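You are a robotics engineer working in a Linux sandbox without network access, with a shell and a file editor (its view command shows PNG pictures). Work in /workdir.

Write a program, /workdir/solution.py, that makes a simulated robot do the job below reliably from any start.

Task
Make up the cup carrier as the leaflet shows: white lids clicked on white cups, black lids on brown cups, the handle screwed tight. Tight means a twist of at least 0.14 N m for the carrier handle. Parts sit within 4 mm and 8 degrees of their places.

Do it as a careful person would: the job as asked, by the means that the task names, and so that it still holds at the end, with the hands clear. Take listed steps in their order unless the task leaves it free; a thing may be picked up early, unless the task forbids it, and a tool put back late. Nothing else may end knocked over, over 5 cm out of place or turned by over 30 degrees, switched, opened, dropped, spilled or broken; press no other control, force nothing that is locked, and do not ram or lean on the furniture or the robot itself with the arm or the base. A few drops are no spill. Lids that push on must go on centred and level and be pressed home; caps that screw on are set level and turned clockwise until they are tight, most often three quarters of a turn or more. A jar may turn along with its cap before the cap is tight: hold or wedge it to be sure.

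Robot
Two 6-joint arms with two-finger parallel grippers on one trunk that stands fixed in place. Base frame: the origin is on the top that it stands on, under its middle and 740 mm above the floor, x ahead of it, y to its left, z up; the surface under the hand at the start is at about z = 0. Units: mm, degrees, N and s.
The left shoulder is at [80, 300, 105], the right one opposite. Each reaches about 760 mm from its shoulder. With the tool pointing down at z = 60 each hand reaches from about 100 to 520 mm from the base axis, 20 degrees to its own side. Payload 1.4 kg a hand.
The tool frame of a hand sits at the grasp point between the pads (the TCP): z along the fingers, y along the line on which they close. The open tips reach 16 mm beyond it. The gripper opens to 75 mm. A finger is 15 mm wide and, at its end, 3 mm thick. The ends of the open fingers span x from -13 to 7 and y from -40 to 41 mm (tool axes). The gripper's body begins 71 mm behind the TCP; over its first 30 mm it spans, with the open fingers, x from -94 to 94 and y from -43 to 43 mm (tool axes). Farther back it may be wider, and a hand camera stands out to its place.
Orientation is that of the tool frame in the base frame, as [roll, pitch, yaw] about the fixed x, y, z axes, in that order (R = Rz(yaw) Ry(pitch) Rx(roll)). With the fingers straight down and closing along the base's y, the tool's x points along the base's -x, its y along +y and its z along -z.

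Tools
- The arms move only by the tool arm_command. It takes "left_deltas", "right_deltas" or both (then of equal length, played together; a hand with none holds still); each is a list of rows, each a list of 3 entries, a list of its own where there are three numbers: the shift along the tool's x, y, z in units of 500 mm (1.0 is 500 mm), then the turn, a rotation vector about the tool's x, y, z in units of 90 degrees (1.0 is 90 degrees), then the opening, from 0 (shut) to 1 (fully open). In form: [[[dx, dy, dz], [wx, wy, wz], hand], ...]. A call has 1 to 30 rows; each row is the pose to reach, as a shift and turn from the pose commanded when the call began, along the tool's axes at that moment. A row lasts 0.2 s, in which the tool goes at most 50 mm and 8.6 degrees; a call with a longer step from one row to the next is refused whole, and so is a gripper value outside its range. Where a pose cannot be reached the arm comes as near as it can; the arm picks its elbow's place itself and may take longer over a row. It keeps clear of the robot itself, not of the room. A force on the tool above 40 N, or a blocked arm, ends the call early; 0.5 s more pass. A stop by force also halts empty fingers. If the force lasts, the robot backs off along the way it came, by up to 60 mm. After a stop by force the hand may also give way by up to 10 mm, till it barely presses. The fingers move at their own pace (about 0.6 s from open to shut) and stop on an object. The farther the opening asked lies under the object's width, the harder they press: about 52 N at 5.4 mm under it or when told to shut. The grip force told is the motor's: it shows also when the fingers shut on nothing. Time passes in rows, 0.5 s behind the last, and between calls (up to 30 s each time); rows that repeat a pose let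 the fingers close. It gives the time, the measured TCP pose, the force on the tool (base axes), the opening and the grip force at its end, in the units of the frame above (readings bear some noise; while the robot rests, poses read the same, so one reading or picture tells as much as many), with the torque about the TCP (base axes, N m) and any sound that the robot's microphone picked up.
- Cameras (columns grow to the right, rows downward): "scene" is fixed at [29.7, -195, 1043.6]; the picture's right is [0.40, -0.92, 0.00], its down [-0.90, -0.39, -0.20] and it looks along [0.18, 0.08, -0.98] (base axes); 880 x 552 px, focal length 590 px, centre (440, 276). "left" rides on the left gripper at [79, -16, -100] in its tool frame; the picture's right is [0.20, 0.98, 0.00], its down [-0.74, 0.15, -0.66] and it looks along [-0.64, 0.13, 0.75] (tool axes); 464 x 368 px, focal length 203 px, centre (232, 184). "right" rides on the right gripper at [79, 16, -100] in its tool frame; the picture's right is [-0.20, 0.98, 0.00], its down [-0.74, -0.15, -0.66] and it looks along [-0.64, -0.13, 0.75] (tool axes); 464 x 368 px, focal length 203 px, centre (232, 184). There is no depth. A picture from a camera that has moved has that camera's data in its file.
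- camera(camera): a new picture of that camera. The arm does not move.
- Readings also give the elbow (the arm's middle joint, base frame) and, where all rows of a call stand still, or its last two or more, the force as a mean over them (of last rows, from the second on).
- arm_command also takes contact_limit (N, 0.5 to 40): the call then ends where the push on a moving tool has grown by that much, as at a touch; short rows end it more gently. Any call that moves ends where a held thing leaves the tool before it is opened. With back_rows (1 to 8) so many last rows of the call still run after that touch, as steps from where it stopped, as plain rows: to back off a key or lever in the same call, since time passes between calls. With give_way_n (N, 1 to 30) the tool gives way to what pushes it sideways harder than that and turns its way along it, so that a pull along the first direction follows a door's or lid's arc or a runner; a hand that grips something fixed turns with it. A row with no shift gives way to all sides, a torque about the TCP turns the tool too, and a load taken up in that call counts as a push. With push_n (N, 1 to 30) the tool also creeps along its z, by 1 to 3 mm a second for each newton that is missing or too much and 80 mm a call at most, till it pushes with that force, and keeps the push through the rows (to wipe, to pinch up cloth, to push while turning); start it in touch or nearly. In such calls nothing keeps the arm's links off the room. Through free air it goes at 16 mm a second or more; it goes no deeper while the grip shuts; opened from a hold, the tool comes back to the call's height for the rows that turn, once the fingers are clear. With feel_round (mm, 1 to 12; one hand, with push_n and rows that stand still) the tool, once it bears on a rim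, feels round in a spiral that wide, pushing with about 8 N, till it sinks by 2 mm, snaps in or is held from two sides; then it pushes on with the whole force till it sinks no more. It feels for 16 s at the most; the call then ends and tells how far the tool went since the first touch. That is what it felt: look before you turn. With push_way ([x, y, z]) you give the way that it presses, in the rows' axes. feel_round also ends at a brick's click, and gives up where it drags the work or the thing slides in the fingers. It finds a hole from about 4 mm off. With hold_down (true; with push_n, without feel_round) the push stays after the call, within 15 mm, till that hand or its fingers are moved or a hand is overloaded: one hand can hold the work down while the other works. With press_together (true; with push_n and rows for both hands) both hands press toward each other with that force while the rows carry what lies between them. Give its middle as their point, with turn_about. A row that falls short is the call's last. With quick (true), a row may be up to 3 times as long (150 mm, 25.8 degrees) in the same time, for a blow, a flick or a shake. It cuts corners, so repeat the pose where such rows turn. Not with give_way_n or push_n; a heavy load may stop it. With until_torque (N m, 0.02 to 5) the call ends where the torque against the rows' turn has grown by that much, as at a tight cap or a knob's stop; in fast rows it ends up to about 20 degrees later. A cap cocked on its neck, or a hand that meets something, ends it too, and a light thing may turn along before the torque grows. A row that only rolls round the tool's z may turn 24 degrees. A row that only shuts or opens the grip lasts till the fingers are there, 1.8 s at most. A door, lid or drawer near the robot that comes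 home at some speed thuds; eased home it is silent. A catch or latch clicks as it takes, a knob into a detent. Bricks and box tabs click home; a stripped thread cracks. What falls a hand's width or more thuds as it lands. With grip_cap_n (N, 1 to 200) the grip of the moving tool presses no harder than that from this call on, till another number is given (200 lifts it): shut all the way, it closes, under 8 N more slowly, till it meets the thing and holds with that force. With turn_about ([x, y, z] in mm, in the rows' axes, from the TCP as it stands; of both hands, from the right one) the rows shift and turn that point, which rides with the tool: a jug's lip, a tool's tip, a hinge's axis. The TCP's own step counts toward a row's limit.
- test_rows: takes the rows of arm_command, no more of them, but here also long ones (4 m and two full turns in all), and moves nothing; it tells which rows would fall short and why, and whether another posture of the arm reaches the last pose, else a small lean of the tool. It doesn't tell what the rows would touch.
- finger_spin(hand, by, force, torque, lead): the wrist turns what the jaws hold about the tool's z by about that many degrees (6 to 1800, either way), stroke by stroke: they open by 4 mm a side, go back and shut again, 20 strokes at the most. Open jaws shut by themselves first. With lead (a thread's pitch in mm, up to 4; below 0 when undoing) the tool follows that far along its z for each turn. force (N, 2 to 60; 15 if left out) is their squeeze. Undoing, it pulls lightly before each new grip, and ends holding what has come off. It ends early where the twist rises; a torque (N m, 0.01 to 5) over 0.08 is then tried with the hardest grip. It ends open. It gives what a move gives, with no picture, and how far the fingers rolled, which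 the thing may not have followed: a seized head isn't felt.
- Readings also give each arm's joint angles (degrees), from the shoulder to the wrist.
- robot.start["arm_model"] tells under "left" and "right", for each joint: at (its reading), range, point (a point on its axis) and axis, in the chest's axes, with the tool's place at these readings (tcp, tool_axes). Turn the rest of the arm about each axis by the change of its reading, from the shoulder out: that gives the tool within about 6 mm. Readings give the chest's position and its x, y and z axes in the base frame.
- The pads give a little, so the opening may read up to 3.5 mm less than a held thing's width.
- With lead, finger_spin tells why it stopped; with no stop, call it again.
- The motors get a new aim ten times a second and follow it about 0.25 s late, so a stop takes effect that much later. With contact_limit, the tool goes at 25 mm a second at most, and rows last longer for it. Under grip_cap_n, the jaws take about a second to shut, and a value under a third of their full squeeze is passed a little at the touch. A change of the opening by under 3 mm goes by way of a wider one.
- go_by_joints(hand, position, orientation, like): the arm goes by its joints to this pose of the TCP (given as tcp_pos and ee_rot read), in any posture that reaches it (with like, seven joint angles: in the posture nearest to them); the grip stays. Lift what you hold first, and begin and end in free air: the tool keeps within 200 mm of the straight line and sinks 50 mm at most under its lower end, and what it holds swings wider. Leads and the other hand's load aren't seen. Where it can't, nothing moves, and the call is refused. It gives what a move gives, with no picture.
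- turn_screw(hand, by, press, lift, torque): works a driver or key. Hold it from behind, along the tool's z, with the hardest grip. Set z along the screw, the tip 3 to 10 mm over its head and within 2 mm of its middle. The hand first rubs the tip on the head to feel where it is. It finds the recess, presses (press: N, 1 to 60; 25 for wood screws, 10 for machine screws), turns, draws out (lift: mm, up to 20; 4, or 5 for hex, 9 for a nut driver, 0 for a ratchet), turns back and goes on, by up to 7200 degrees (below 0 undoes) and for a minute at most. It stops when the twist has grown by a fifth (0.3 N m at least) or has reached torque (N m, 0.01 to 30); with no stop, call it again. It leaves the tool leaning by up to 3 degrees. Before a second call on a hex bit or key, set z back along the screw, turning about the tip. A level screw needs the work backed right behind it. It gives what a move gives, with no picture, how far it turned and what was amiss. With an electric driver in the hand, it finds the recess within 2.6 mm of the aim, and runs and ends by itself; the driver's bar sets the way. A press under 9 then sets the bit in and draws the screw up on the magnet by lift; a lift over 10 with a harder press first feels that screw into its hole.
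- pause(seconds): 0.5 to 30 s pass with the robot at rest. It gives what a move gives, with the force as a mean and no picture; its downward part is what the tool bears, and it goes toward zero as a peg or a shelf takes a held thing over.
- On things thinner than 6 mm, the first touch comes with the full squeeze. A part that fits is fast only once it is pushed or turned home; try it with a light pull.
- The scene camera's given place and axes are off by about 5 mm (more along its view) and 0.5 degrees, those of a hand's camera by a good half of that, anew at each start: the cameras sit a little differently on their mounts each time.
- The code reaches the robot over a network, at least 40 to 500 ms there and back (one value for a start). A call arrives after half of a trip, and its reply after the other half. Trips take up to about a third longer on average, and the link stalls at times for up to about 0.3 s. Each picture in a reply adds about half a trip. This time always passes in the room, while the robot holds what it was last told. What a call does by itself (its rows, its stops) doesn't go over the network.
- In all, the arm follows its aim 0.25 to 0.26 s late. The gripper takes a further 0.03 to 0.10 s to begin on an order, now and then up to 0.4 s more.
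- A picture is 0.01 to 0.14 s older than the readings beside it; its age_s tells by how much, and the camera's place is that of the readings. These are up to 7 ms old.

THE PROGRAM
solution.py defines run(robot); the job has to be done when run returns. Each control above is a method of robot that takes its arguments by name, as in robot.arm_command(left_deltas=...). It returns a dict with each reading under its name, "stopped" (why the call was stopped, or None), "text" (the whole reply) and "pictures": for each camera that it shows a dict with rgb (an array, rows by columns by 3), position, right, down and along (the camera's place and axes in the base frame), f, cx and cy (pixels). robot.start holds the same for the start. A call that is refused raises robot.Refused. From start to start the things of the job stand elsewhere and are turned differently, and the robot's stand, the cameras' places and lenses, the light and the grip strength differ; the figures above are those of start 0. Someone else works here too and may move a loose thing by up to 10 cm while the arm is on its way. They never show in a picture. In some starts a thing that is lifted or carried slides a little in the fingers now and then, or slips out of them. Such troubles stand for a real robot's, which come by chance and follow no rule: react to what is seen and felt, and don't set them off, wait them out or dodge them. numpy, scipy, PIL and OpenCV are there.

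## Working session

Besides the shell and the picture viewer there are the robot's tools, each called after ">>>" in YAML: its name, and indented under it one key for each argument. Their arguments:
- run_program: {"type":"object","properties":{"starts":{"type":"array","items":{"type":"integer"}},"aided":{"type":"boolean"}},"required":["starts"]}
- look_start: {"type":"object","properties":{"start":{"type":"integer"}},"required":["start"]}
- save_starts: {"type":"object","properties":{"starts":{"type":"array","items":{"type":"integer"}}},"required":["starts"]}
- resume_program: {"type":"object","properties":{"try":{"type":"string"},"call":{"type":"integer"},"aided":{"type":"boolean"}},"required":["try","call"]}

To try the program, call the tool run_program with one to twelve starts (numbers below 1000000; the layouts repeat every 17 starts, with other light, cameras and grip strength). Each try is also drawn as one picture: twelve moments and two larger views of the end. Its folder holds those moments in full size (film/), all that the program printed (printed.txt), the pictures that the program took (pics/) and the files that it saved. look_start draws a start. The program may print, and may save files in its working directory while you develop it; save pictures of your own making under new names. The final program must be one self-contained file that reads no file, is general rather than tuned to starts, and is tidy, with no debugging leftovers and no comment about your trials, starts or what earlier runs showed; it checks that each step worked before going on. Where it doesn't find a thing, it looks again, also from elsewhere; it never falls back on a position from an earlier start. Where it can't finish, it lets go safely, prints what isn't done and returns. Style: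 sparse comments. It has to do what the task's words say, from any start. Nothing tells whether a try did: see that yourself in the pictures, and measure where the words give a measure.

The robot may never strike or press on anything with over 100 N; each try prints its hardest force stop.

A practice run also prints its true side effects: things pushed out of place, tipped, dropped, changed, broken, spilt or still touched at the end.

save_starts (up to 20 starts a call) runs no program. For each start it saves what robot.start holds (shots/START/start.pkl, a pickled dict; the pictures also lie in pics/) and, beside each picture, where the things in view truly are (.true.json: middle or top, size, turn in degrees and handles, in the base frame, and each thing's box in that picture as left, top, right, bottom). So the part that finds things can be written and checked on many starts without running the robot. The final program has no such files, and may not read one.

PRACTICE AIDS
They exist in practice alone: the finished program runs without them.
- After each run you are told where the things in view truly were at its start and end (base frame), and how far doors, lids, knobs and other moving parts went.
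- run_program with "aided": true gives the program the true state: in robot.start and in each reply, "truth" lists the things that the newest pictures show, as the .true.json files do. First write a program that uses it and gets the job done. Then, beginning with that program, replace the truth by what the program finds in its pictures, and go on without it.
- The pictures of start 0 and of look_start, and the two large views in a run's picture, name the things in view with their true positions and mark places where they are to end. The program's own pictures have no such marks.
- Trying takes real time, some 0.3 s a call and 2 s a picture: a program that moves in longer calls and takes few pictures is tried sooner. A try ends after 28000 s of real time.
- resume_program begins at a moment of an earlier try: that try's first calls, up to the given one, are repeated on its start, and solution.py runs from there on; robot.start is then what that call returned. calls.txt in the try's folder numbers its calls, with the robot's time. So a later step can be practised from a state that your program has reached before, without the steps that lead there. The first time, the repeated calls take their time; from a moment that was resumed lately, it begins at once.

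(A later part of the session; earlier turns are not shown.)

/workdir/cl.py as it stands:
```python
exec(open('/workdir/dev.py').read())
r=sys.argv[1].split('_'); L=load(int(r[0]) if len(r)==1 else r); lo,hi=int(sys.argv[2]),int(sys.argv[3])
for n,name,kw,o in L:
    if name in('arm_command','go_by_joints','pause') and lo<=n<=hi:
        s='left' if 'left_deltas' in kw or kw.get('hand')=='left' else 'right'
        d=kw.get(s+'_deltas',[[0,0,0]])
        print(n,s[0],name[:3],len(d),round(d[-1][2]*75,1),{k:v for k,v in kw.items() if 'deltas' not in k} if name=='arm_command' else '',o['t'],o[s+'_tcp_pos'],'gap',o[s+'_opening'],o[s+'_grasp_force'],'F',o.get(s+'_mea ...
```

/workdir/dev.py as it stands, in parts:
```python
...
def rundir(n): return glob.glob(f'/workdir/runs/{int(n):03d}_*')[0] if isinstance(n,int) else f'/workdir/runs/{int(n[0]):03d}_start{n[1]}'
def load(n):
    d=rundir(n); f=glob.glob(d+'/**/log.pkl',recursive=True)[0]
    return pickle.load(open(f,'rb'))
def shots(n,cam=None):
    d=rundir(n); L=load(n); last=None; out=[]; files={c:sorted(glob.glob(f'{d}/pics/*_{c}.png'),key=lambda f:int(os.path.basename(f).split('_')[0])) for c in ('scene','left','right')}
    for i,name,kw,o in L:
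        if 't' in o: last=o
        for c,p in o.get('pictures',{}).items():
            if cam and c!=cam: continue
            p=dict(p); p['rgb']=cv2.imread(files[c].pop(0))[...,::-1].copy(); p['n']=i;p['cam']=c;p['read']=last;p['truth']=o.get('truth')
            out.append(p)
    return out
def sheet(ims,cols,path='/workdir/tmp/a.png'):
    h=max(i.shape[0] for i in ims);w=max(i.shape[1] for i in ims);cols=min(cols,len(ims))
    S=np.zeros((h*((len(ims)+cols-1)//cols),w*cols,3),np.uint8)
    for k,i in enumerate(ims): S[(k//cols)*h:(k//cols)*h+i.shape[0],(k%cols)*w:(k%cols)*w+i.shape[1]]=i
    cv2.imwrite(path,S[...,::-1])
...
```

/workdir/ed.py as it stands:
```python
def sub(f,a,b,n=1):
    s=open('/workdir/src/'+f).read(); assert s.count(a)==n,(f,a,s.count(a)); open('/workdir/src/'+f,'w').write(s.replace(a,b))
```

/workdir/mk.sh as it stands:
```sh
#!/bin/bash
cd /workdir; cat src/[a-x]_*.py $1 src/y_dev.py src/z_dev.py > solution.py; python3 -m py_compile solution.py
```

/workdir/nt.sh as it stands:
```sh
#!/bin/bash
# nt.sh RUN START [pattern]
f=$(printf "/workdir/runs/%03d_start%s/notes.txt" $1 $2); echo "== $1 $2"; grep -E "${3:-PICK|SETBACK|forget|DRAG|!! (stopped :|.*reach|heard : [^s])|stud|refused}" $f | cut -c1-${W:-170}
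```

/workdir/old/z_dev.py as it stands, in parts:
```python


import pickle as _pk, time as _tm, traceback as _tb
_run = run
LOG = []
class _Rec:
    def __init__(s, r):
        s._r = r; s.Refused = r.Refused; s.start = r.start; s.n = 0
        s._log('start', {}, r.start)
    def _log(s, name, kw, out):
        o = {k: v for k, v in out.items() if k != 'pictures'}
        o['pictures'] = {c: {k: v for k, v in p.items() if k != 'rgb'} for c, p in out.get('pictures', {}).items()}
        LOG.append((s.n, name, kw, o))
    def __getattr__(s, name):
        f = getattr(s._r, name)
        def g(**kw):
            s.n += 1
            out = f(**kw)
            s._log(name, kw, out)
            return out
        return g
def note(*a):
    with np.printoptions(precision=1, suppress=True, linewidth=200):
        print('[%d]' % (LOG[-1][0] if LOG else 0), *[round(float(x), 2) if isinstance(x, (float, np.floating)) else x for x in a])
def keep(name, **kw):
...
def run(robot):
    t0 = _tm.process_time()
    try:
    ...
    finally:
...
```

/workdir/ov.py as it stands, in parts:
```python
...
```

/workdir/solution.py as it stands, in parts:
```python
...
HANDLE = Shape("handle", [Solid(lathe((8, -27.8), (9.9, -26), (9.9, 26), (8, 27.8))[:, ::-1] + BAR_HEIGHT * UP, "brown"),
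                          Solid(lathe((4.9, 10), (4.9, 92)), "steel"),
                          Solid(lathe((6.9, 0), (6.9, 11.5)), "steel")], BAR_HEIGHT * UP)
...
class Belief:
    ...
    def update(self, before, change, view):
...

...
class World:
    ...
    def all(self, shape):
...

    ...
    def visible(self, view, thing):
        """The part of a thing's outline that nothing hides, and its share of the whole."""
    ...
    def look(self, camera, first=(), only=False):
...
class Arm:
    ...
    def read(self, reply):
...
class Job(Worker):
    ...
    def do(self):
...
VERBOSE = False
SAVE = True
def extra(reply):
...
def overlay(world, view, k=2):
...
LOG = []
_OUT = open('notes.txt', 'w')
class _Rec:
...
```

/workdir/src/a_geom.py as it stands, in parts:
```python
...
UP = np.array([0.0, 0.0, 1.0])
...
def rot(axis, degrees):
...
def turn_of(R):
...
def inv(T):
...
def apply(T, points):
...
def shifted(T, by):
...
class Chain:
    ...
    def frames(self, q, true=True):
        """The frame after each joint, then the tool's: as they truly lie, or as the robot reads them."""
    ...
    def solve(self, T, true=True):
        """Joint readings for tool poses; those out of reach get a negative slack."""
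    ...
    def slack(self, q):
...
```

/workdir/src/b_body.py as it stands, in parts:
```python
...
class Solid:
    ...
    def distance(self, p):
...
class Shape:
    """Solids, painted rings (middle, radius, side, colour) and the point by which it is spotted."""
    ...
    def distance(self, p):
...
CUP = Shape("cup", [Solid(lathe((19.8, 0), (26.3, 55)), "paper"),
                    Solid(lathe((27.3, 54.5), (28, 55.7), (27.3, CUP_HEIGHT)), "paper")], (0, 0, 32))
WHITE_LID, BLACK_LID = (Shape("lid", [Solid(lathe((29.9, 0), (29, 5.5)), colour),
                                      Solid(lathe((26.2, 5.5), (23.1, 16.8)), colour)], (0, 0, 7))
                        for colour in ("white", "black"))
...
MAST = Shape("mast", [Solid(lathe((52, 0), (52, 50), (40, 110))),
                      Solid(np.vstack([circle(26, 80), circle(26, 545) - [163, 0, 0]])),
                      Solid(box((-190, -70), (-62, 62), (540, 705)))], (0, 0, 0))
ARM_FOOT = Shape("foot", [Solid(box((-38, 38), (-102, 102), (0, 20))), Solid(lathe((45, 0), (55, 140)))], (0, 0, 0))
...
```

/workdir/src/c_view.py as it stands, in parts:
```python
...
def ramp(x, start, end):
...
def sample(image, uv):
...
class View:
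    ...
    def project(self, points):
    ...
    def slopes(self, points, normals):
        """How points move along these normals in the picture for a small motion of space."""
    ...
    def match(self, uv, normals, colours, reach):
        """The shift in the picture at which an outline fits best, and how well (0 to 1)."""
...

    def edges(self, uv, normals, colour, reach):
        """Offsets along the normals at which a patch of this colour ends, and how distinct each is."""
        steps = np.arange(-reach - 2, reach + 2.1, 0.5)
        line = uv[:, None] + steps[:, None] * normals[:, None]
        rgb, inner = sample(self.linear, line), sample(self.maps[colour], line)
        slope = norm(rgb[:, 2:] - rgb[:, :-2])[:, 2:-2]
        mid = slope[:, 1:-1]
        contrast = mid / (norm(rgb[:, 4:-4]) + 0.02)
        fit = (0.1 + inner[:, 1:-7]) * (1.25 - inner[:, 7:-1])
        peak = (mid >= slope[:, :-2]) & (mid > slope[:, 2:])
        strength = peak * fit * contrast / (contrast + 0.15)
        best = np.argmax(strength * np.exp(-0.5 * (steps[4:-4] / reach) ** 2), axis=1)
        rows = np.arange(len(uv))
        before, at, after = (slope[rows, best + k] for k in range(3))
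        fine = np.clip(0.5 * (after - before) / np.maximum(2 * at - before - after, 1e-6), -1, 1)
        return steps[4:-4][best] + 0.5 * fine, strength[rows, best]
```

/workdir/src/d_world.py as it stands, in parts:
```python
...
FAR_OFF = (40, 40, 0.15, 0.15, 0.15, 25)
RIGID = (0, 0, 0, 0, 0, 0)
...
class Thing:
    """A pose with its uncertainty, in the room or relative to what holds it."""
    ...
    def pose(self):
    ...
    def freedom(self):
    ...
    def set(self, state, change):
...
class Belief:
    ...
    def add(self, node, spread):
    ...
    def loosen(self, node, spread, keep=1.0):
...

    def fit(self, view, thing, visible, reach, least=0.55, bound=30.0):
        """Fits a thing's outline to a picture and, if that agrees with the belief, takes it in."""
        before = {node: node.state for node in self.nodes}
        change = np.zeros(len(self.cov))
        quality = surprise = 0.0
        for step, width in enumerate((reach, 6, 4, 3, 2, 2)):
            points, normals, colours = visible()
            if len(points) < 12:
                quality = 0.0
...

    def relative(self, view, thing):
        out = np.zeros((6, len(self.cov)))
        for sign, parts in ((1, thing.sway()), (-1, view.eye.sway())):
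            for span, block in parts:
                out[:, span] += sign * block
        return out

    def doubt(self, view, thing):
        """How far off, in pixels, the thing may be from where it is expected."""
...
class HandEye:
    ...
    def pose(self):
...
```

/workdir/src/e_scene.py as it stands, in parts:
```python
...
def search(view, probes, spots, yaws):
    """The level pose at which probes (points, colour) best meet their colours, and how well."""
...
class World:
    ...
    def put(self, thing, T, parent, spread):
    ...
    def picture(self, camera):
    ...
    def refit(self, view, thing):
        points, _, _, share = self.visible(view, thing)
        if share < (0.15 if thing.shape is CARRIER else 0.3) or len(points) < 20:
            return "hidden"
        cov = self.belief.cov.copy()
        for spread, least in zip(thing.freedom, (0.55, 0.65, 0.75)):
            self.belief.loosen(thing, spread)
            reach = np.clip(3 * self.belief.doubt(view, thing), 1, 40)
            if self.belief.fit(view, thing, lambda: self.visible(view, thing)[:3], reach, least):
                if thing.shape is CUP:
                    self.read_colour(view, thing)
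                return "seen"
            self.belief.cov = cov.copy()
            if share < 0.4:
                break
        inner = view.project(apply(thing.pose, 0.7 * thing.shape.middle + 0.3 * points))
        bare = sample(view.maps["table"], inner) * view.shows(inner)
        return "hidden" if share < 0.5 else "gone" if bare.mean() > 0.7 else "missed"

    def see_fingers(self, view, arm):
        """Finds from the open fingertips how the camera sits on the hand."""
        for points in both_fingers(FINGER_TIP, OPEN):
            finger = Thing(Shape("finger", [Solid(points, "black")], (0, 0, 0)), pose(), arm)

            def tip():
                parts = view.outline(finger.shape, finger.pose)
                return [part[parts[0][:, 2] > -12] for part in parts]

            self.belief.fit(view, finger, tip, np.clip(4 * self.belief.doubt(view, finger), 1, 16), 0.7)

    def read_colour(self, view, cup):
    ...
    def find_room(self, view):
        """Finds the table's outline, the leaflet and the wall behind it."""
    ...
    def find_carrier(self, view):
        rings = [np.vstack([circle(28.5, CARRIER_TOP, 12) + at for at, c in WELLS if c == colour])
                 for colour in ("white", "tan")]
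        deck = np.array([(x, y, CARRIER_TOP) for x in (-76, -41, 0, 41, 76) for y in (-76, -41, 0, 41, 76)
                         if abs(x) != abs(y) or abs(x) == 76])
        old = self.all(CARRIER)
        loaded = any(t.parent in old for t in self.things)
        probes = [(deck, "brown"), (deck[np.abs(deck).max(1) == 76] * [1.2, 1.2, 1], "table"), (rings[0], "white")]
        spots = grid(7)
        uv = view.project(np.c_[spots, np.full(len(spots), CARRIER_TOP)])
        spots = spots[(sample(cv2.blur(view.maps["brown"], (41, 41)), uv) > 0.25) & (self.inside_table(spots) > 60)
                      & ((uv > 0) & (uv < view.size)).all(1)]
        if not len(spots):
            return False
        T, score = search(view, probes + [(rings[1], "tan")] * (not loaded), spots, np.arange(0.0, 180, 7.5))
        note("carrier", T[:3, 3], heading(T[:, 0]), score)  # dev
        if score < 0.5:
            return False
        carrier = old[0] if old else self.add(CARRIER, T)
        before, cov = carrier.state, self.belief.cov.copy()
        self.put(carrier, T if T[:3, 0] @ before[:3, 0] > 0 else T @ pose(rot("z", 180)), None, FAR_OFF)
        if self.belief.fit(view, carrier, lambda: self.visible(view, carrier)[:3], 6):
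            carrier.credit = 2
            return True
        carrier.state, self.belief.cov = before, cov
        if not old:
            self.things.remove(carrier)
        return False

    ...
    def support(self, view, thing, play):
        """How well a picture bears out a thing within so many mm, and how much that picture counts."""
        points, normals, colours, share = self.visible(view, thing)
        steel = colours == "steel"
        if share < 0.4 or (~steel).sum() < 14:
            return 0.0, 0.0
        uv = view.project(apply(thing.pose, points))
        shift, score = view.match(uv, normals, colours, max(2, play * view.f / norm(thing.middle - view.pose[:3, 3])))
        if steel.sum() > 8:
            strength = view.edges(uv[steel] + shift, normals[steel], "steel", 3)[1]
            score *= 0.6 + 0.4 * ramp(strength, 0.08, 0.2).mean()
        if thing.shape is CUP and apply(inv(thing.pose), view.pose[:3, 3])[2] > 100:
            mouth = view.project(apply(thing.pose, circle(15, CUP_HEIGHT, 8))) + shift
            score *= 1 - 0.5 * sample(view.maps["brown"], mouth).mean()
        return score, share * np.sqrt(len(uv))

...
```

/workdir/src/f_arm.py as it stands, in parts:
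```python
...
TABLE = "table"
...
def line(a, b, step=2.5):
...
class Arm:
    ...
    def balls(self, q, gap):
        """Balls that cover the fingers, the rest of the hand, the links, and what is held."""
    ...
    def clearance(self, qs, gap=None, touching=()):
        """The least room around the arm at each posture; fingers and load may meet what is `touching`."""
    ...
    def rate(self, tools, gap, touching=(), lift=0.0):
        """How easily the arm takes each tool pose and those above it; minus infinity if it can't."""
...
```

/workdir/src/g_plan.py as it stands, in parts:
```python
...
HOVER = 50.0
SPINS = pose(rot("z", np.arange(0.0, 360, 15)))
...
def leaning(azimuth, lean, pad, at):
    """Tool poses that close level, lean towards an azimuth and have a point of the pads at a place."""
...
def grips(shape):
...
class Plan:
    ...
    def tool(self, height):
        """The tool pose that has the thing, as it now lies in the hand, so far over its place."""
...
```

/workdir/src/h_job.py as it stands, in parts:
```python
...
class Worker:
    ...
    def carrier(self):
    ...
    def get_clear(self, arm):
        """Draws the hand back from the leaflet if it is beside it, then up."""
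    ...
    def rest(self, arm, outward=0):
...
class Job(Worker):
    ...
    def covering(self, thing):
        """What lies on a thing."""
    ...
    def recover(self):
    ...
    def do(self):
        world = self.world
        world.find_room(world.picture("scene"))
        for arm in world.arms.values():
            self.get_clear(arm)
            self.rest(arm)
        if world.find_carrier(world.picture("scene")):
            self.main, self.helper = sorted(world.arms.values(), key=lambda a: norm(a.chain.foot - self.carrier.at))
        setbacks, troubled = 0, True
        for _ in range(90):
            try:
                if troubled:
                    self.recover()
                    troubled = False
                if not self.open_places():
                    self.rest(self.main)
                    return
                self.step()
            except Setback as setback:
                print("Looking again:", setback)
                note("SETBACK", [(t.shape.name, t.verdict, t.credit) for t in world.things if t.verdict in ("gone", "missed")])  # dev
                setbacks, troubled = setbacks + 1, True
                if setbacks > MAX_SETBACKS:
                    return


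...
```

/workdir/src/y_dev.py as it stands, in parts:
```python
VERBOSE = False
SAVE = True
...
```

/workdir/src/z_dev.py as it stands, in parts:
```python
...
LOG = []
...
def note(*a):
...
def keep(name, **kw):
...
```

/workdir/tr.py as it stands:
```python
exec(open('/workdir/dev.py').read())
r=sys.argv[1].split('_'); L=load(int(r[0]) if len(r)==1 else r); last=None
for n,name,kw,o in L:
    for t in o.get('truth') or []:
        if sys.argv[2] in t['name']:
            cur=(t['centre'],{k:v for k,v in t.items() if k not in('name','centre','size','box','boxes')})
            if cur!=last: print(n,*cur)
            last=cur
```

View /workdir/tmp/a.png

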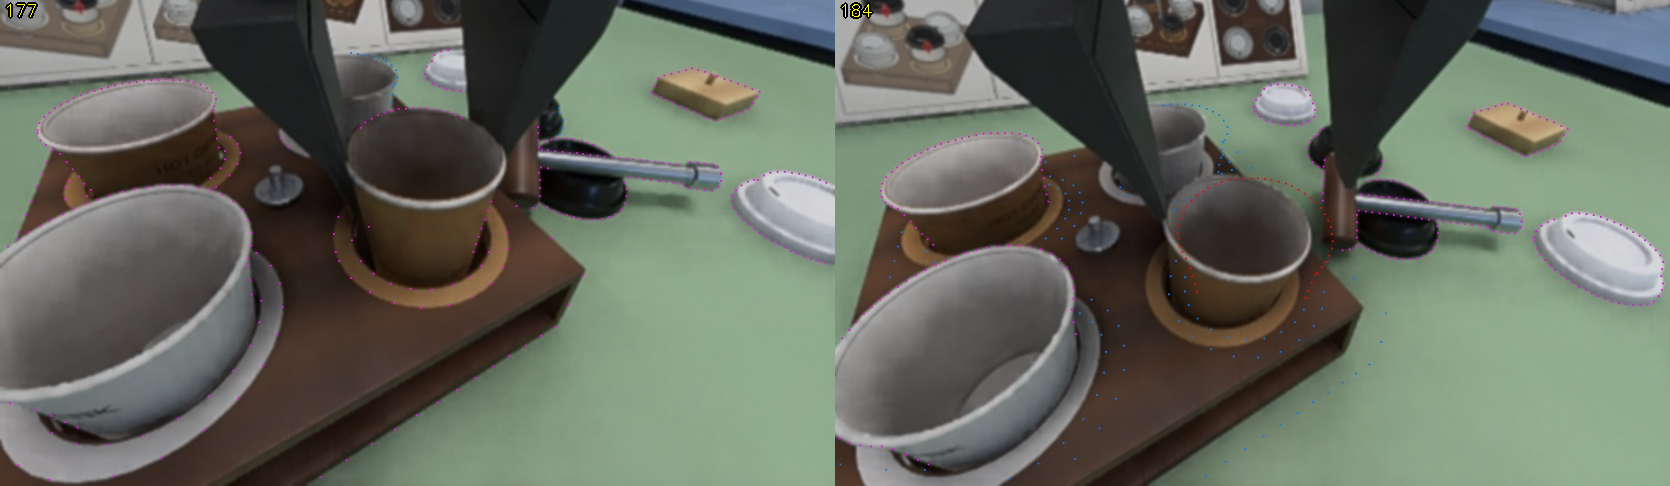

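```bash
cd /workdir; ls runs/015_start11 | grep -v "^ov"; cat > rp.py <<'E'
# offline replay of a run with the code it ran with, then move the state into the current code
exec(open('/workdir/dev.py').read())
import types,io,copy
def build(text,name):
    m=types.ModuleType(name); sys.modules[name]=m
    text=text.replace("_OUT = open('notes.txt', 'w')","import sys; _OUT = sys.stdout").replace("SAVE = True","SAVE = False")
    exec(compile(text,name,'exec'),m.__dict__); return m
class Stop(BaseException): pass
class Replay:
    class Refused(Exception): pass
    def __init__(s,run,stop):
        s.L={n:(name,o) for n,name,kw,o in load(run) if not name.startswith('keep')}; s.n=0; s.stop=stop
        for p in shots(run): s.L[p['n']][1]['pictures'][p['cam']]=p
        s.start=s.L[0][1]
    def __getattr__(s,name):
        def g(**kw):
            s.n+=1
            if s.n>=s.stop: raise Stop
            if s.n not in s.L: raise s.Refused('refused')
            assert s.L[s.n][0]==name,(s.n,name,s.L[s.n][0]); return s.L[s.n][1]
        return g
S=build(open('/workdir/solution.py').read(),'cur')
def state(run,stop):
    """job just before call `stop` (9999: at the end), in the current code"""
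    f='/workdir/tmp/st_%s_%s_%d.pkl'%(*run,stop); r=Replay(run,stop)
    if not os.path.exists(f):
        m=build(open(rundir(run)+'/solution.py').read(),'old'); m._OUT=io.StringIO(); m.print=lambda *a,**k:None
        job=m.Job(r)
        try: job.do()
        except Stop: pass
        class P(pickle.Pickler):
            def persistent_id(s,o):
                if o is r: return 'robot'
                if isinstance(o,m.Shape): return next((k for k,v in m.__dict__.items() if v is o),None)
        P(open(f,'wb')).dump(job)
    class U(pickle.Unpickler):
        def persistent_load(s,k): return r if k=='robot' else getattr(S,k)
        def find_class(s,mod,n): return getattr(S,n) if mod=='old' else super().find_class(mod,n)
    r.n,r.stop=stop-1,99999
    return U(open(f,'rb')).load()
def show(world,views,k=.6):
    ims=[]
    for v in views:
        im=S.overlay(world,v,2 if v.size[0]<500 else 1)
        if im.shape[0]==736: im=im[:540][::-1,::-1]
        ims.append(cv2.resize(np.ascontiguousarray(im),None,fx=k,fy=k,interpolation=cv2.INTER_AREA))
    sheet(ims,max(1,int(1700/(928*k))))
globals().update({k:v for k,v in S.__dict__.items() if k not in globals() and not k.startswith('_')})
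E
cat > tmp/t1.py <<'E'
exec(open('/workdir/rp.py').read())
vs=[]
for run,n in (((15,11),153),((15,11),184),((15,2),340)):
    j=state(run,n); w=j.world; S.VERBOSE=True
    t=j.main.held or (j.carrier if n==184 else w.all(HANDLE)[0])
    print(run,n); v=w.look('right',[t],only=True); print(t.verdict,w.visible(v,t)[3])
show(w,[v],.9)
E
time python3 tmp/t1.py
```

```text
calls.txt
film
film.png
log.pkl
notes.txt
pics
printed.txt
solution.py
(15, 11) 153
[0]     fit cup 99 0.41 7.24
[0]     fit cup 97 0.62 3.17
[0]     fit cup 96 0.59 2.46
missed 0.7163120567375887
(15, 11) 184
[0]     fit carrier 189 0.06 0.47
hidden 0.36770428015564205
(15, 2) 340
[0]     fit handle 157 0.53 1.02
[0]     fit handle 156 0.53 0.57
[0]     fit handle 156 0.53 0.44
missed 1.0
real	1m53.865s
user	2m5.961s
sys	0m1.354s
```

View /workdir/tmp/a.png

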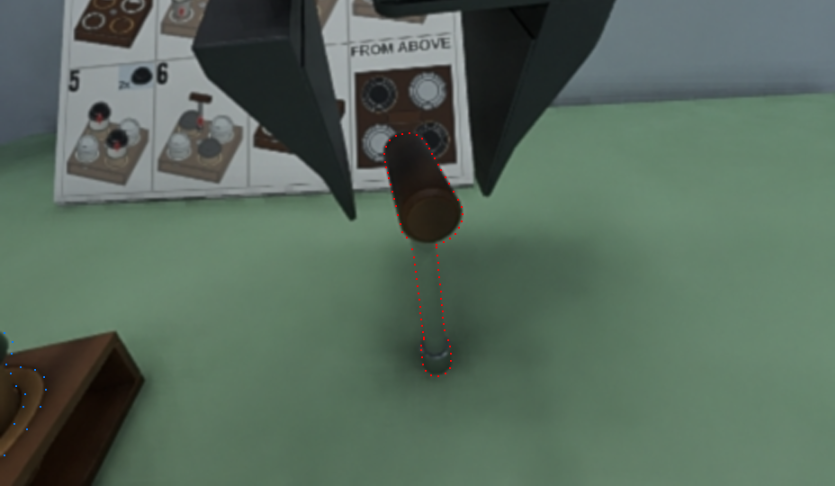

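```bash
cd /workdir; python3 - <<'E'
from ed import sub
s=open('src/d_world.py').read()
a=s.index('    def fit(self, view'); b=s.index('    def relative(')
s=s[:a]+'''    def save(self):
        return self.cov.copy(), {node: node.state for node in self.nodes}

    def restore(self, saved, view):
        self.cov = saved[0].copy()
        self.update(saved[1], np.zeros(len(self.cov)), view)

    def update(self, states, change, view):
        for node, state in states.items():
            if node.state is not state or change[node.span].any():
                node.set(state, change[node.span])
        view.pose = view.eye.pose

    def fit(self, view, thing, visible, spreads, least=0.55):
        """Takes in the best fit of a thing's outline to a picture; the more freedom it took, the better it must be."""
        before = kept = self.save()
        for rank, spread in enumerate(spreads):
            if any(spread):
                self.loosen(thing, spread)
            quality = self.pull(view, thing, visible) - 0.1 * rank
            if quality > least:
                least, kept = quality, self.save()
            self.restore(before, view)
            if least > 0.78 - 0.1 * rank:
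                break
        self.restore(kept, view)
        return kept is not before

    def pull(self, view, thing, visible):
        """Draws a thing's outline onto the edges in a picture; returns how well they then agree."""
        states, change = self.save()[1], np.zeros(len(self.cov))
        for step, width in enumerate((np.clip(3 * self.doubt(view, thing), 1, 40), 6, 4, 3, 2, 2)):
            points, normals, colours = visible()
            if len(points) < 12:
                return 0.0
            world = apply(thing.pose, points)
            uv = view.project(world)
            if step == 0:
                offsets, weights = normals @ view.match(uv, normals, colours, width)[0], np.full(len(uv), 0.1)
            else:
                offsets, strength = view.edges(uv, normals, colours, width)
                weights = ramp(strength, 0.08, 0.35)
            rows = view.slopes(world, normals)
            relative = self.relative(view, thing)
            spread = self.cov @ relative.T
            prior = linalg.block_diag(relative @ spread, 0.25 ** 2)
            aim = offsets + rows @ relative @ change
            rows = np.c_[rows, np.ones(len(rows))]
            weights = weights / (thing.shape.noise ** 2 * max(1.0, len(uv) / 30))
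            miss = offsets * (step > 0)
            for scale in (1.0, 0.5, 0.25):
                weighted = rows.T * weights / (1 + (miss / (scale * width)) ** 2) ** 2
                gain = np.linalg.solve(np.eye(7) + weighted @ rows @ prior, weighted)
                miss = aim - rows @ prior @ gain @ aim
            strain = (gain @ aim)[:6]
            change = spread @ strain
            self.update(states, change, view)
        self.cov -= spread @ (gain @ rows)[:6, :6] @ spread.T
        self.cov = (self.cov + self.cov.T) / 2
        agreed = ramp(strength, 0.08, 0.25) * (np.abs(offsets) < 1.0)
        # A stretch with no edge anywhere near says little, least of all on mirroring steel.
        telling = np.maximum(ramp(view.edges(uv, normals, colours, 7)[1], 0.08, 0.25), np.where(colours == "steel", 0.2, 0.5))
        note("    fit", thing.shape.name, len(points), agreed.mean(), agreed.sum() / telling.sum(), strain @ prior[:6, :6] @ strain) if VERBOSE else None  # dev
        return agreed.sum() / telling.sum() * (strain @ prior[:6, :6] @ strain < 30)

'''+s[b:]
open('src/d_world.py','w').write(s)
sub('c_view.py','''    def edges(self, uv, normals, colour, reach):
        """Offsets along the normals at which a patch of this colour ends, and how distinct each is."""''','''    def edges(self, uv, normals, colours, reach):
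        """Offsets along the normals at which patches of these colours end, and how distinct each is."""''')
sub('c_view.py','''        rgb, inner = sample(self.linear, line), sample(self.maps[colour], line)
''','''        rgb, inner = sample(self.linear, line), np.zeros(line.shape[:2])
        for colour in set(colours):
            inner[colours == colour] = sample(self.maps[colour], line[colours == colour])
''')
sub('e_scene.py','view.edges(uv[steel] + shift, normals[steel], "steel", 3)','view.edges(uv[steel] + shift, normals[steel], colours[steel], 3)')
sub('e_scene.py','''        cov = self.belief.cov.copy()
        for spread, least in zip(thing.freedom, (0.55, 0.65, 0.75)):
            self.belief.loosen(thing, spread)
            reach = np.clip(3 * self.belief.doubt(view, thing), 1, 40)
            if self.belief.fit(view, thing, lambda: self.visible(view, thing)[:3], reach, least):
                if thing.shape is CUP:
                    self.read_colour(view, thing)
                return "seen"
            self.belief.cov = cov.copy()
            if share < 0.4:
                break
''','''        spreads = thing.freedom if share > 0.4 or len(points) > 100 else thing.freedom[:1]
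        if self.belief.fit(view, thing, lambda: self.visible(view, thing)[:3], spreads):
            if thing.shape is CUP:
                self.read_colour(view, thing)
            return "seen"
''')
sub('e_scene.py','self.belief.fit(view, finger, tip, np.clip(4 * self.belief.doubt(view, finger), 1, 16), 0.7)','self.belief.fit(view, finger, tip, [RIGID], 0.72)')
sub('e_scene.py','''        before, cov = carrier.state, self.belief.cov.copy()
        self.put(carrier, T if T[:3, 0] @ before[:3, 0] > 0 else T @ pose(rot("z", 180)), None, FAR_OFF)
        if self.belief.fit(view, carrier, lambda: self.visible(view, carrier)[:3], 6):
            carrier.credit = 2
            return True
        carrier.state, self.belief.cov = before, cov
''','''        before = self.belief.save()
        self.put(carrier, T if T[:3, 0] @ carrier.pose[:3, 0] > 0 else T @ pose(rot("z", 180)), None, FAR_OFF)
        if self.belief.fit(view, carrier, lambda: self.visible(view, carrier)[:3], [RIGID], reach=6):
            carrier.credit = 2
            return True
        self.belief.restore(before, view)
''')
sub('d_world.py','spreads, least=0.55):','spreads, least=0.55, reach=40):')
sub('d_world.py','self.pull(view, thing, visible) -','self.pull(view, thing, visible, reach) -')
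sub('d_world.py','def pull(self, view, thing, visible):','def pull(self, view, thing, visible, reach):')
sub('d_world.py','np.clip(3 * self.doubt(view, thing), 1, 40)','np.clip(3.5 * self.doubt(view, thing), 1, reach)')
E
./mk.sh; python3 tmp/t1.py; python3 cl.py 15_3 266 275 | cut -c1-120;python3 cl.py 15_3 299 306 | cut -c1-120;  python3 cl.py 15_6 281 288 | cut -c1-120; K=.45 python3 ov.py 15_3 264-275 298-306
```

```text
(15, 11) 153
[0]     fit cup 99 0.41 0.46 7.24
[0]     fit cup 97 0.62 0.71 3.17
[0]     fit cup 96 0.59 0.67 2.46
seen 0.6830985915492958
(15, 11) 184
[0]     fit carrier 189 0.06 0.1 0.47
[0]     fit carrier 202 0.9 0.95 18.99
seen 0.39299610894941633
(15, 2) 340
[0]     fit handle 157 0.53 0.79 1.02
seen 1.0
266 r arm 10 0.0 {} 500.8 [665.3, -571.6, 74.5] gap 0.1 16.7 F [-0.76, 0.86, 0.04] 0.0  
268 r arm 7 0.0 {} 503.4 [664.3, -573.9, 47.9] gap 0.1 16.9 F [-0.01, -0.06, 0.62] 0.01  
270 r arm 5 0.0 {} 505.7 [665.5, -572.2, 34.9] gap 0.1 16.7 F [-0.37, 0.01, 0.73] -0.01  
271 r arm 4 0.0 {} 507.2 [664.3, -572.3, 33.0] gap 0.1 16.6 F [-0.23, -0.26, 2.05] -0.02  
272 r arm 27 0.0 {} 513.4 [557.8, -526.1, 16.5] gap 0.1 16.7 F [1.88, -0.89, 0.0] -0.02  
273 r arm 9 0.0 {} 516.0 [557.6, -524.4, 53.3] gap 0.1 16.6 F [0.65, 0.09, -0.64] 0.0  
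274 r arm 2 75.0 {'grip_cap_n': 200} 517.6 [557.8, -524.2, 53.7] gap 74.7 0.1 F [-0.04, -0.17, -0.7] 0.02  
299 r arm 7 0.0 {} 585.3 [662.5, -575.2, 47.0] gap 0.3 0.0 F [0.14, 0.18, 0.79] 0.0  
301 r arm 5 0.0 {} 587.6 [667.1, -566.2, 34.4] gap 0.3 0.1 F [0.04, -0.53, 0.71] 0.03  
302 r arm 4 0.0 {} 589.2 [666.8, -566.1, 32.4] gap 0.3 0.0 F [0.55, -0.52, 3.17] -0.03  
303 r arm 27 0.0 {} 595.3 [560.7, -522.0, 16.3] gap 0.3 0.0 F [1.63, -1.05, 0.48] -0.01  
304 r arm 8 0.0 {} 597.7 [561.5, -518.7, 48.3] gap 0.3 0.1 F [0.22, 0.0, -0.96] -0.01  
305 r arm 2 75.0 {'grip_cap_n': 200} 599.3 [561.6, -518.7, 48.5] gap 74.6 0.0 F [0.15, -0.24, -0.52] 0.0  
281 r arm 7 0.0 {} 506.8 [557.7, -609.2, 51.0] gap 0.0 0.6 F [0.04, 0.23, 0.72] 0.0  
283 r arm 5 0.0 {} 509.0 [559.4, -606.4, 39.0] gap 0.0 0.3 F [0.12, -0.44, 0.84] 0.05  
284 r arm 4 0.0 {} 510.5 [558.4, -605.6, 37.2] gap 0.0 0.1 F [-0.12, 0.54, 1.73] -0.03  
285 r arm 27 0.0 {} 516.7 [453.4, -543.5, 18.5] gap 0.0 0.5 F [1.74, -0.6, 0.09] -0.04  
286 r arm 9 0.0 {} 519.3 [454.8, -541.9, 54.3] gap 0.0 0.1 F [0.09, 0.47, -0.8] 0.01  
287 r arm 2 75.0 {'grip_cap_n': 200} 520.8 [455.3, -541.8, 56.5] gap 74.7 0.1 F [-0.37, 0.13, -0.79] -0.01  
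```

View /workdir/tmp/a.png

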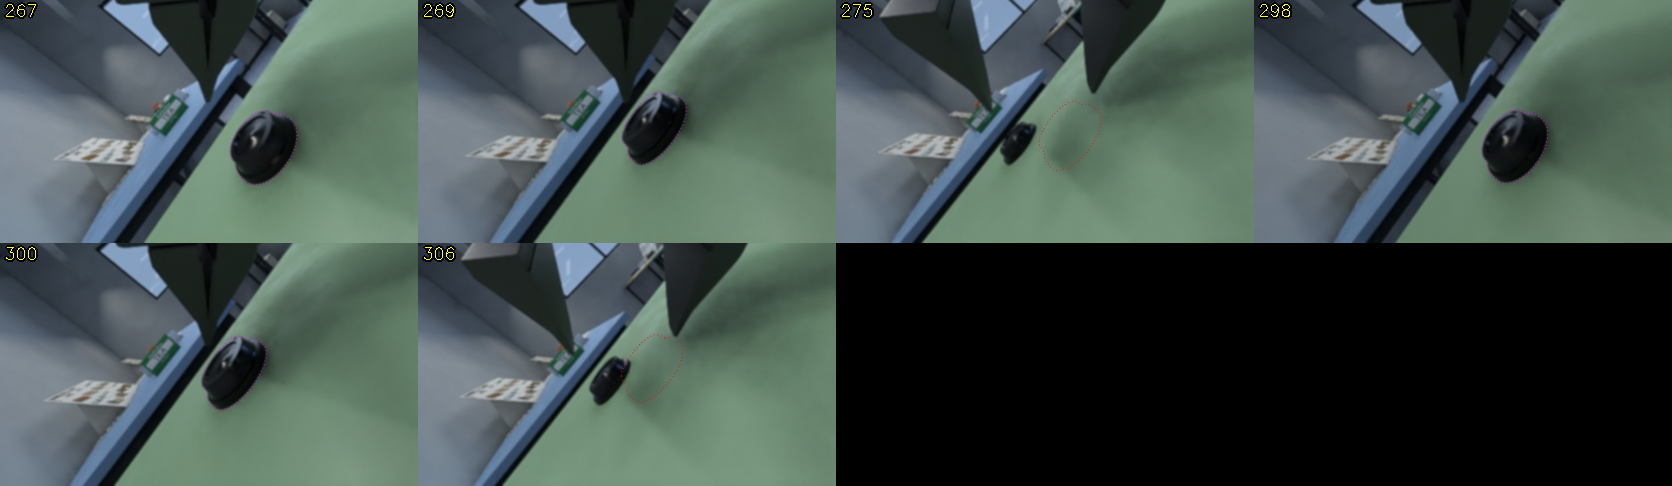

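```bash
cd /workdir; cat > tmp/t2.py <<'E'
exec(open('/workdir/rp.py').read())
for n in (203,254,275,296):
    j=state((15,7),n); a=j.main; w=j.world
    print(a.q, a.pose[:3,3])
    for nm,b in zip('fhl',a.balls(a.q,a.gap)):
        for t in w.fixed[:3]:
            d=t.distance(b[:,:3])-b[:,3]
            if d.min()<70: print('  ',nm,t.shape.name,d.argmin(),d.min().round(1),b[d.argmin()])
print(a.chain.low,a.chain.high,a.chain.foot)
j=state((15,11),9999); a=j.main; w=j.world; h=w.all(HANDLE)[0]
print(h.at,h.middle,h.lean,[(t.at,j.covering(t)) for t in w.all(BLACK_LID)])
for g in grips(HANDLE):
    if abs(g.lean)>=60 and g.width>30:
        T=h.pose@SPINS[::12]@g.tool;q=a.chain.solve(T);print(g.lean,a.rate(T,g.opening,(h,TABLE),HOVER),a.chain.slack(q),a.clearance(q,75,(h,TABLE)))
E
python3 tmp/t2.py
```

```text
Traceback (most recent call last):
  File "/workdir/tmp/t2.py", line 3, in <module>
    j=state((15,7),n); a=j.main; w=j.world
  File "<string>", line 29, in state
  File "old", line 1685, in do
  File "old", line 1534, in step
  File "old", line 1373, in pick
  File "old", line 1058, in settle
  File "old", line 1039, in glide
  File "old", line 1020, in follow
  File "old", line 989, in send
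  File "<string>", line 20, in g
AssertionError: (105, 'arm_command', 'camera')
```

```bash
cd /workdir; cat >> src/y_dev.py <<'E'
def snap(job, tag):
    names = {id(v): k for k, v in globals().items() if isinstance(v, Shape) or (isinstance(v, type) and v.__module__ == Shape.__module__)}
    names[id(job.world.robot)] = 'robot'
    class P(_pk.Pickler):
        def persistent_id(s, o): return names.get(id(o))
    if SAVE: P(open('%s%04d.pkl' % (tag, LOG[-1][0]), 'wb')).dump(job)
E
python3 - <<'E'
from ed import sub
sub('h_job.py','''                self.step()
''','''                snap(self, 'step')  # dev
                self.step()
''')
sub('h_job.py','''                setbacks, troubled = setbacks + 1, True
''','''                snap(self, 'back')  # dev
                setbacks, troubled = setbacks + 1, True
''')
s=open('rp.py').read()
s=s.replace('def show(','''def snapshot(run,n,stop=None):
    """job from the latest snapshot at or before call n; with stop, replayed (current code) to just before that call"""
    f=max((f for f in glob.glob(rundir(run)+'/[sb]???[0-9]*.pkl') if int(f[-8:-4])<=n),key=lambda f:int(f[-8:-4])); r=Replay(run,stop or 99999); r.n=int(f[-8:-4])
    class U(pickle.Unpickler):
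        def persistent_load(s,k): return r if k=='robot' else getattr(S,k)
    job=U(open(f,'rb')).load()
    if stop:
        out,S._OUT=S._OUT,io.StringIO()
        try: job.step() if 'step' in f[-12:] else job.recover()
        except Stop: pass
        S._OUT=out; r.n,r.stop=stop-1,99999
    return job
def show(''')
open('rp.py','w').write(s)
E
./mk.sh
cat > tmp/t2.py <<'E'
exec(open('/workdir/rp.py').read())
j=state((15,7),30); a=j.main; w=j.world
for n in (201,202,253,274,295):
    a.read(w.robot.L[n][1])
    print(a.q, a.pose[:3,3])
    for nm,b in zip('fhl',a.balls(a.q,a.gap)):
        for t in w.fixed[:3]:
            d=t.distance(b[:,:3])-b[:,3]
            if d.min()<70: print('  ',nm,t.shape.name,d.argmin(),d.min().round(1),b[d.argmin()])
print(a.chain.low,a.chain.high,a.chain.foot)
j=state((15,11),9999); a=j.main; w=j.world; h=w.all(HANDLE)[0]
print(h.at,h.middle,h.lean,[(t.at,j.covering(t)) for t in w.all(BLACK_LID)])
for g in grips(HANDLE):
    if abs(g.lean)>=60 and g.width>30:
        T=h.pose@SPINS[::12]@g.tool;q=a.chain.solve(T);print(g.lean,a.rate(T,g.opening,(h,TABLE),HOVER),a.chain.slack(q),a.clearance(q,75,(h,TABLE)))
E
python3 tmp/t2.py
```

```text
[-90.7  -30.29 134.43  69.22  -7.51 -62.65] [ 38.56 139.34  87.7 ]
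   f mast 32 52.3 [ 42.71  90.07 135.23   9.  ]
   f foot 19 42.4 [ 55.87 190.58 140.45  12.  ]
   h foot 11 56.9 [ 46.36 173.11 161.29  15.  ]
   l foot 15 -20.0 [ 56.61 310.04 155.98  36.  ]
[-91.04 -28.38 135.11  67.94  -7.85 -62.88] [ 38.57 137.51  80.04]
   f mast 32 47.8 [ 42.42  87.17 126.48   9.  ]
   f foot 19 45.5 [ 55.64 187.53 134.02  12.  ]
   h foot 11 60.4 [ 46.   169.61 154.42  15.  ]
   l mast 1 65.2 [ 51.79  63.62 260.74  32.  ]
   l foot 15 -19.1 [ 56.63 308.28 156.94  36.  ]
[-95.93 -29.88 135.97  66.69 -12.38 -60.22] [ 38.67 137.99  79.23]
   f mast 31 43.8 [ 45.86  81.02 131.44   9.  ]
   f foot 19 45.8 [ 57.09 187.23 133.35  12.  ]
   h foot 11 58.6 [ 43.89 171.39 153.26  15.  ]
   l mast 1 55.5 [ 31.96  68.67 262.89  32.  ]
   l foot 15 -19.8 [ 57.45 309.63 156.21  36.  ]
[-95.95 -26.97 136.94  64.43 -11.78 -56.57] [ 38.51 136.87  67.94]
   f mast 31 36.7 [ 41.64  77.39 117.68   9.  ]
   f foot 1 42.7 [ 61.14 167.97  53.89   2.5 ]
   h mast 6 63.0 [ 30.45 107.93 149.7   15.  ]
   h foot 11 63.3 [ 45.23 166.69 143.35  15.  ]
   l mast 1 45.8 [ 31.23  59.91 249.56  32.  ]
   l foot 15 -18.4 [ 57.17 306.94 157.62  36.  ]
[-95.5  -26.08 135.6   66.48 -12.26 -62.12] [ 37.95 136.09  71.43]
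   f mast 31 40.4 [ 48.43  76.81 120.79   9.  ]
   f foot 1 44.3 [ 58.34 169.3   57.53   2.5 ]
   h mast 6 64.0 [ 34.27 105.84 153.03  15.  ]
   h foot 11 64.1 [ 42.94 165.85 147.02  15.  ]
   l mast 1 45.7 [ 32.9   57.59 250.91  32.  ]
   l foot 15 -18.0 [ 57.04 306.11 158.03  36.  ]
[-173.  -88.   26.  -88.  -88. -118.] [148. 118. 175.  88.  88. 118.] [ 60. 300.   0.]Traceback (most recent call last):
  File "/workdir/tmp/t2.py", line 11, in <module>
    j=state((15,11),9999); a=j.main; w=j.world; h=w.all(HANDLE)[0]
  File "<string>", line 29, in state
  File "old", line 1685, in do
  File "old", line 1534, in step
  File "old", line 1376, in pick
  File "old", line 1039, in glide
  File "old", line 1020, in follow
  File "old", line 989, in send
  File "<string>", line 20, in g
AssertionError: (298, 'arm_command', 'camera')
```

```bash
cd /workdir; cat > tmp/e4.py <<'E'

def run(robot):
    j = Job(robot); w = j.world
    w.find_room(w.picture("scene"))
    for arm in w.arms.values():
        j.get_clear(arm); j.rest(arm)
    rng = np.random.default_rng(1); n = 0
    while n < 420:
        a = w.arms['left' if n % 2 else 'right']
        if n < 160: yaw, r = rng.uniform(-30, 30), rng.uniform(90, 230)
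        else: yaw, r = rng.uniform(55, 100) * a.chain.signs[0], rng.uniform(150, 460)
        at = a.chain.foot + rot('z', yaw) @ [r, 0, 0]
        T = leaning(yaw + rng.uniform(-100, 100), rng.uniform(-15, 35), np.zeros(3), at)
        zs = np.arange(180, 5, -10.)
        q = a.chain.solve(shifted(T, zs[:, None] * UP), False)
        ok = a.chain.slack(q) > 2
        if not ok[-8:].all() or MAST.distance(at + 10 * UP) < 25: continue
        q = q[ok]
        q0 = a.aim.copy()
        q = np.vstack([np.linspace(q0, q[0], 12)[1:-1], q])
        steps = inv(a.chain.tool(a.aim, False)) @ a.chain.tool(q, False)
        rows = [[(D[:3, 3] / 500).round(7).tolist(), (turn_of(D) / 90).round(7).tolist(), 1.0] for D in steps]
        out = robot.test_rows(**{a.side + '_deltas': rows})
        keep('probe', side=a.side, q=q, out={k: v for k, v in out.items() if k != 'pictures'}); n += 1
E
./mk.sh tmp/e4.py
```

```text
(no output)
```

>>> run_program:
  starts: [7]
  aided: true

```text
start 7: the program ran to its end; ended at 37 s after 426 calls; force stops 0; side effects: none; picture: runs/016_start7/film.png
truly, at the start (base frame, mm): cup carrier middle [383.0, 150.0, 24.0], turned 86.0 degrees; tasting cup middle [152.0, 169.0, 29.0], turned 31.0 degrees; tasting cup middle [530.0, 250.0, 29.0], turned -40.0 degrees; tasting cup middle [695.0, 264.0, 29.0], turned -98.0 degrees; tasting cup middle [373.0, 399.0, 29.0], turned 163.0 degrees; sip lid middle [31.0, 136.0, 9.0], turned 133.0 degrees; sip lid middle [243.0, 34.0, 9.0], turned -170.0 degrees; sip lid middle [53.0, -130.0, 9.0], turned -177.0 degrees; sip lid middle [232.0, -104.0, 9.0], turned -54.0 degrees; carrier handle middle [142.0, -20.0, 55.0], turned 24.0 degrees; leaflet middle [535.0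, -65.0, 133.0], turned -132.0 degrees; peg block middle [113.0, -50.0, 13.0], turned -119.0 degrees
truly, at the end (base frame, mm): cup carrier middle [383.0, 150.0, 24.0], turned 86.0 degrees; tasting cup middle [152.0, 169.0, 29.0], turned 31.0 degrees; tasting cup middle [530.0, 250.0, 29.0], turned -40.0 degrees; tasting cup middle [695.0, 264.0, 29.0], turned -98.0 degrees; tasting cup middle [373.0, 399.0, 29.0], turned 163.0 degrees; sip lid middle [31.0, 136.0, 9.0], turned 133.0 degrees; sip lid middle [243.0, 34.0, 9.0], turned -170.0 degrees; sip lid middle [53.0, -130.0, 9.0], turned -177.0 degrees; sip lid middle [232.0, -104.0, 9.0], turned -54.0 degrees; carrier handle middle [142.0, -20.0, 55.0], turned 24.0 degrees; peg block middle [113.0, -50.0, 13.0], turned -119.0 degrees; leaflet middle [535.0, -65.0, 133.0], turned -132.0 degrees
cpu 4
```

```bash
cd /workdir; ./mk.sh; cat > tmp/t3.py <<'E'
exec(open('/workdir/rp.py').read())
L=load(16); P=[kw for n,name,kw,o in L if name=='keep:probe']
seen=set()
import re
for p in P:
    k=re.sub(r'[-\d., ]+','#',str(p['out']))[:60]
    if k not in seen and len(seen)<4: seen.add(k); print(str(p['out'])[:700])
E
python3 tmp/t3.py
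```

```text
{'stopped': None, 'text': 'every row is in reach', 'every row is in reach': '', 'truth': [{'name': 'cup carrier', 'centre': [383.0, 150.0, 24.0], 'size': [164.0, 164.0, 48.0], 'yaw': 86.0, 'tilt': 0, 'foot_top_z': [0.0, 48.0]}, {'name': 'tasting cup', 'centre': [152.0, 169.0, 29.0], 'size': [54.0, 54.0, 57.0], 'yaw': 31.0, 'tilt': 0, 'foot_top_z': [0.0, 57.0]}, {'name': 'tasting cup', 'centre': [530.0, 250.0, 29.0], 'size': [54.0, 54.0, 57.0], 'yaw': -40.0, 'tilt': 0, 'foot_top_z': [0.0, 57.0]}, {'name': 'tasting cup', 'centre': [695.0, 264.0, 29.0], 'size': [54.0, 54.0, 57.0], 'yaw': -98.0, 'tilt': 0, 'foot_top_z': [0.0, 57.0]}, {'name': 'tasting cup', 'centre': [373.0, 399.0, 29.0], 'size'
{'stopped': None, 'text': "right hand would fall short: row 11, 12, 13, 14, 15, 16, 17, 18, 19, 20, 21, 22, 23 (row 11: the arm would meet the robot's body; short by 4.0 mm and 2.0 degrees; no clear posture reaches the last pose from here; it does with the tool turned by [-5.0, 29.0, 4.0] degrees about the base axes)", 'right hand would fall short': "row 11, 12, 13, 14, 15, 16, 17, 18, 19, 20, 21, 22, 23 (row 11: the arm would meet the robot's body; short by 4.0 mm and 2.0 degrees; no clear posture reaches the last pose from here; it does with the tool turned by [-5.0, 29.0, 4.0] degrees about the base axes)", 'truth': [{'name': 'cup carrier', 'centre': [383.0, 150.0, 24.0], 'size': [164.0, 
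{'stopped': None, 'text': "left hand would fall short: row 15, 16, 17, 18, 19, 20, 21, 22, 23, 24, 25, 26, 27, 28 (row 15: the arm would meet the robot's body; short by 5.0 mm and 0.0 degrees; no clear posture reaches the last pose from here)", 'left hand would fall short': "row 15, 16, 17, 18, 19, 20, 21, 22, 23, 24, 25, 26, 27, 28 (row 15: the arm would meet the robot's body; short by 5.0 mm and 0.0 degrees; no clear posture reaches the last pose from here)", 'truth': [{'name': 'cup carrier', 'centre': [383.0, 150.0, 24.0], 'size': [164.0, 164.0, 48.0], 'yaw': 86.0, 'tilt': 0, 'foot_top_z': [0.0, 48.0]}, {'name': 'tasting cup', 'centre': [152.0, 169.0, 29.0], 'size': [54.0, 54.0, 57.0], 'y
{'stopped': None, 'text': 'left hand would fall short: row 11, 12, 13, 14, 15, 16, 17, 18, 19, 20, 21, 22, 23, 24 (row 11: joint 4 at its end (1 is at the shoulder); short by 12.0 mm and 152.0 degrees; no clear posture reaches the last pose from here; it does with the tool turned by [16.0, -26.0, 0.0] degrees about the base axes)', 'left hand would fall short': 'row 11, 12, 13, 14, 15, 16, 17, 18, 19, 20, 21, 22, 23, 24 (row 11: joint 4 at its end (1 is at the shoulder); short by 12.0 mm and 152.0 degrees; no clear posture reaches the last pose from here; it does with the tool turned by [16.0, -26.0, 0.0] degrees about the base axes)', 'truth': [{'name': 'cup carrier', 'centre': [383.0, 150.
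```

```bash
cd /workdir; cat > tmp/t3.py <<'E'
exec(open('/workdir/rp.py').read())
import re
L=load(16); P=[kw for n,name,kw,o in L if name=='keep:probe']
w=World(Replay((16,7),9)); D=[]
for i,p in enumerate(P):
    t=p['out']['text']; m=re.search(r'\(row (\d+): ([^;]*)',t); a=w.arms[p['side']]
    if m and 'body' not in m[2] and 'itself' not in m[2]: continue
    k=int(m[1])-1 if m else len(p['q'])
    for r in range(min(k+1,len(p['q']))):
        q=p['q'][r]; F=a.chain.frames(q,False); B=a.balls(q,75); foot=Thing(ARM_FOOT,pose(p=a.chain.foot))
        hb=np.vstack([B[0],B[1],B[2][:4]])
        D.append((i,r==k,(w.fixed[0].distance(hb[:,:3])-hb[:,3]).min(),(foot.distance(hb[:,:3])-hb[:,3]).min(),q,F,p['side'],m[2] if m else ''))
pickle.dump(D,open('tmp/probe.pkl','wb'))
import collections; print(collections.Counter(d[7] for d in D if d[1]))
A=np.array([d[:4] for d in D],float)
own=A[:,0]<160
print('own: fails foot dist',np.sort(A[own&(A[:,1]>0),3]).round(),'pass min',A[own&(A[:,1]==0),3].min())
far=~own&(A[:,3]>70)
print('mast fails',np.sort(A[far&(A[:,1]>0),2]).round(),'pass min',A[far&(A[:,1]==0),2].min())
for d in sorted([d for d in D if d[1] and d[0]>=160],key=lambda d:-d[2])[:14]: print(d[6],round(d[2]),round(d[3]),d[4].round(),d[5][-1][:3,3].round(),d[5][5][:3,3].round(),d[5][3][:3,3].round())
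E
python3 tmp/t3.py
```

```text
Counter({"the arm would meet the robot's body": 123})
own: fails foot dist [-18. -15. -11. -11. -11. -10.  -8.  -7.  -6.  -4.  -4.  -3.  -3.  -3.  -2.  -2.  -2.  -1.  -1.  -1.  -0.   0.   0.   1.   2.   2.   2.   2.   2.   2.   3.   3.   4.   4.   5.
   5.   5.   5.   6.   6.   6.   7.   8.   9.  10.  11.  14.  15.  15.  15.  15.  16.  18.  21.  23.  23.  28.  34.] pass min -18.94907845086616
mast fails [-26. -22. -21. -20. -19. -19. -18. -15. -15. -14. -14. -14. -14. -13. -13. -13. -12. -12. -12. -12. -11. -10.  -9.  -7.  -7.  -7.  -6.  -5.  -5.  -5.  -3.  -3.  -2.  -2.  -0.
   0.  25.  34.  40.  51.  71.] pass min -23.87877365057716
right 87 2 [ 65. -42. 147.  56. -21. -45.] [  96. -154.   60.] [ 112. -190.  227.] [ 102. -213.  297.]
left 85 -5 [-68. -42. 138.  50.   7.  10.] [120. 119. 110.] [110. 176. 272.] [ 95. 214. 334.]
left 84 19 [-78. -31. 154.  49. -30. -75.] [134. 168.  10.] [ 88. 169. 176.] [ 86. 179. 249.]
right 79 14 [ 69. -32. 150.  38.   7.  14.] [ 134. -131.   30.] [ 115. -156.  199.] [ 104. -185.  266.]
left 73 18 [-57. -20. 140.  63.   7. -67.] [ 90. 147.  50.] [154. 158. 209.] [156. 155. 283.]
left 71 262 [-87.  42.  64.  66.  12.  54.] [  84. -159.   50.] [  85. -159.  222.] [  84. -147.  295.]
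right 62 8 [ 60. -19. 146.  56. -22. -98.] [ 118. -150.   10.] [ 140. -159.  180.] [ 142. -156.  254.]
left 62 26 [-85. -25. 138.  68. -17. -92.] [ 79. 145.  60.] [ 73. 144. 232.] [ 73. 143. 306.]
left 56 15 [-84. -24. 147.  51. -21. -74.] [ 98. 138.  20.] [ 76. 141. 191.] [ 76. 149. 264.]
right 54 -3 [ 78. -34. 141.  53. -10. -26.] [  86. -130.   70.] [  93. -152.  240.] [  87. -177.  310.]
right 51 282 [88. 39. 65. 67. 11. 53.] [ 71. 147.  60.] [ 75. 150. 232.] [ 74. 139. 305.]
left 48 21 [-82. -17. 143.  51.   3.  39.] [103. 150.  20.] [ 86. 122. 189.] [ 86. 126. 263.]
right 46 9 [ 80. -36. 142.  45. -12. -20.] [  76. -101.   80.] [  87. -149.  245.] [  81. -185.  309.]
left 40 30 [-117.  -26.  140.   68.  -33.  -94.] [ 41. 145.  60.] [ -9. 167. 223.] [-10. 165. 297.]
```

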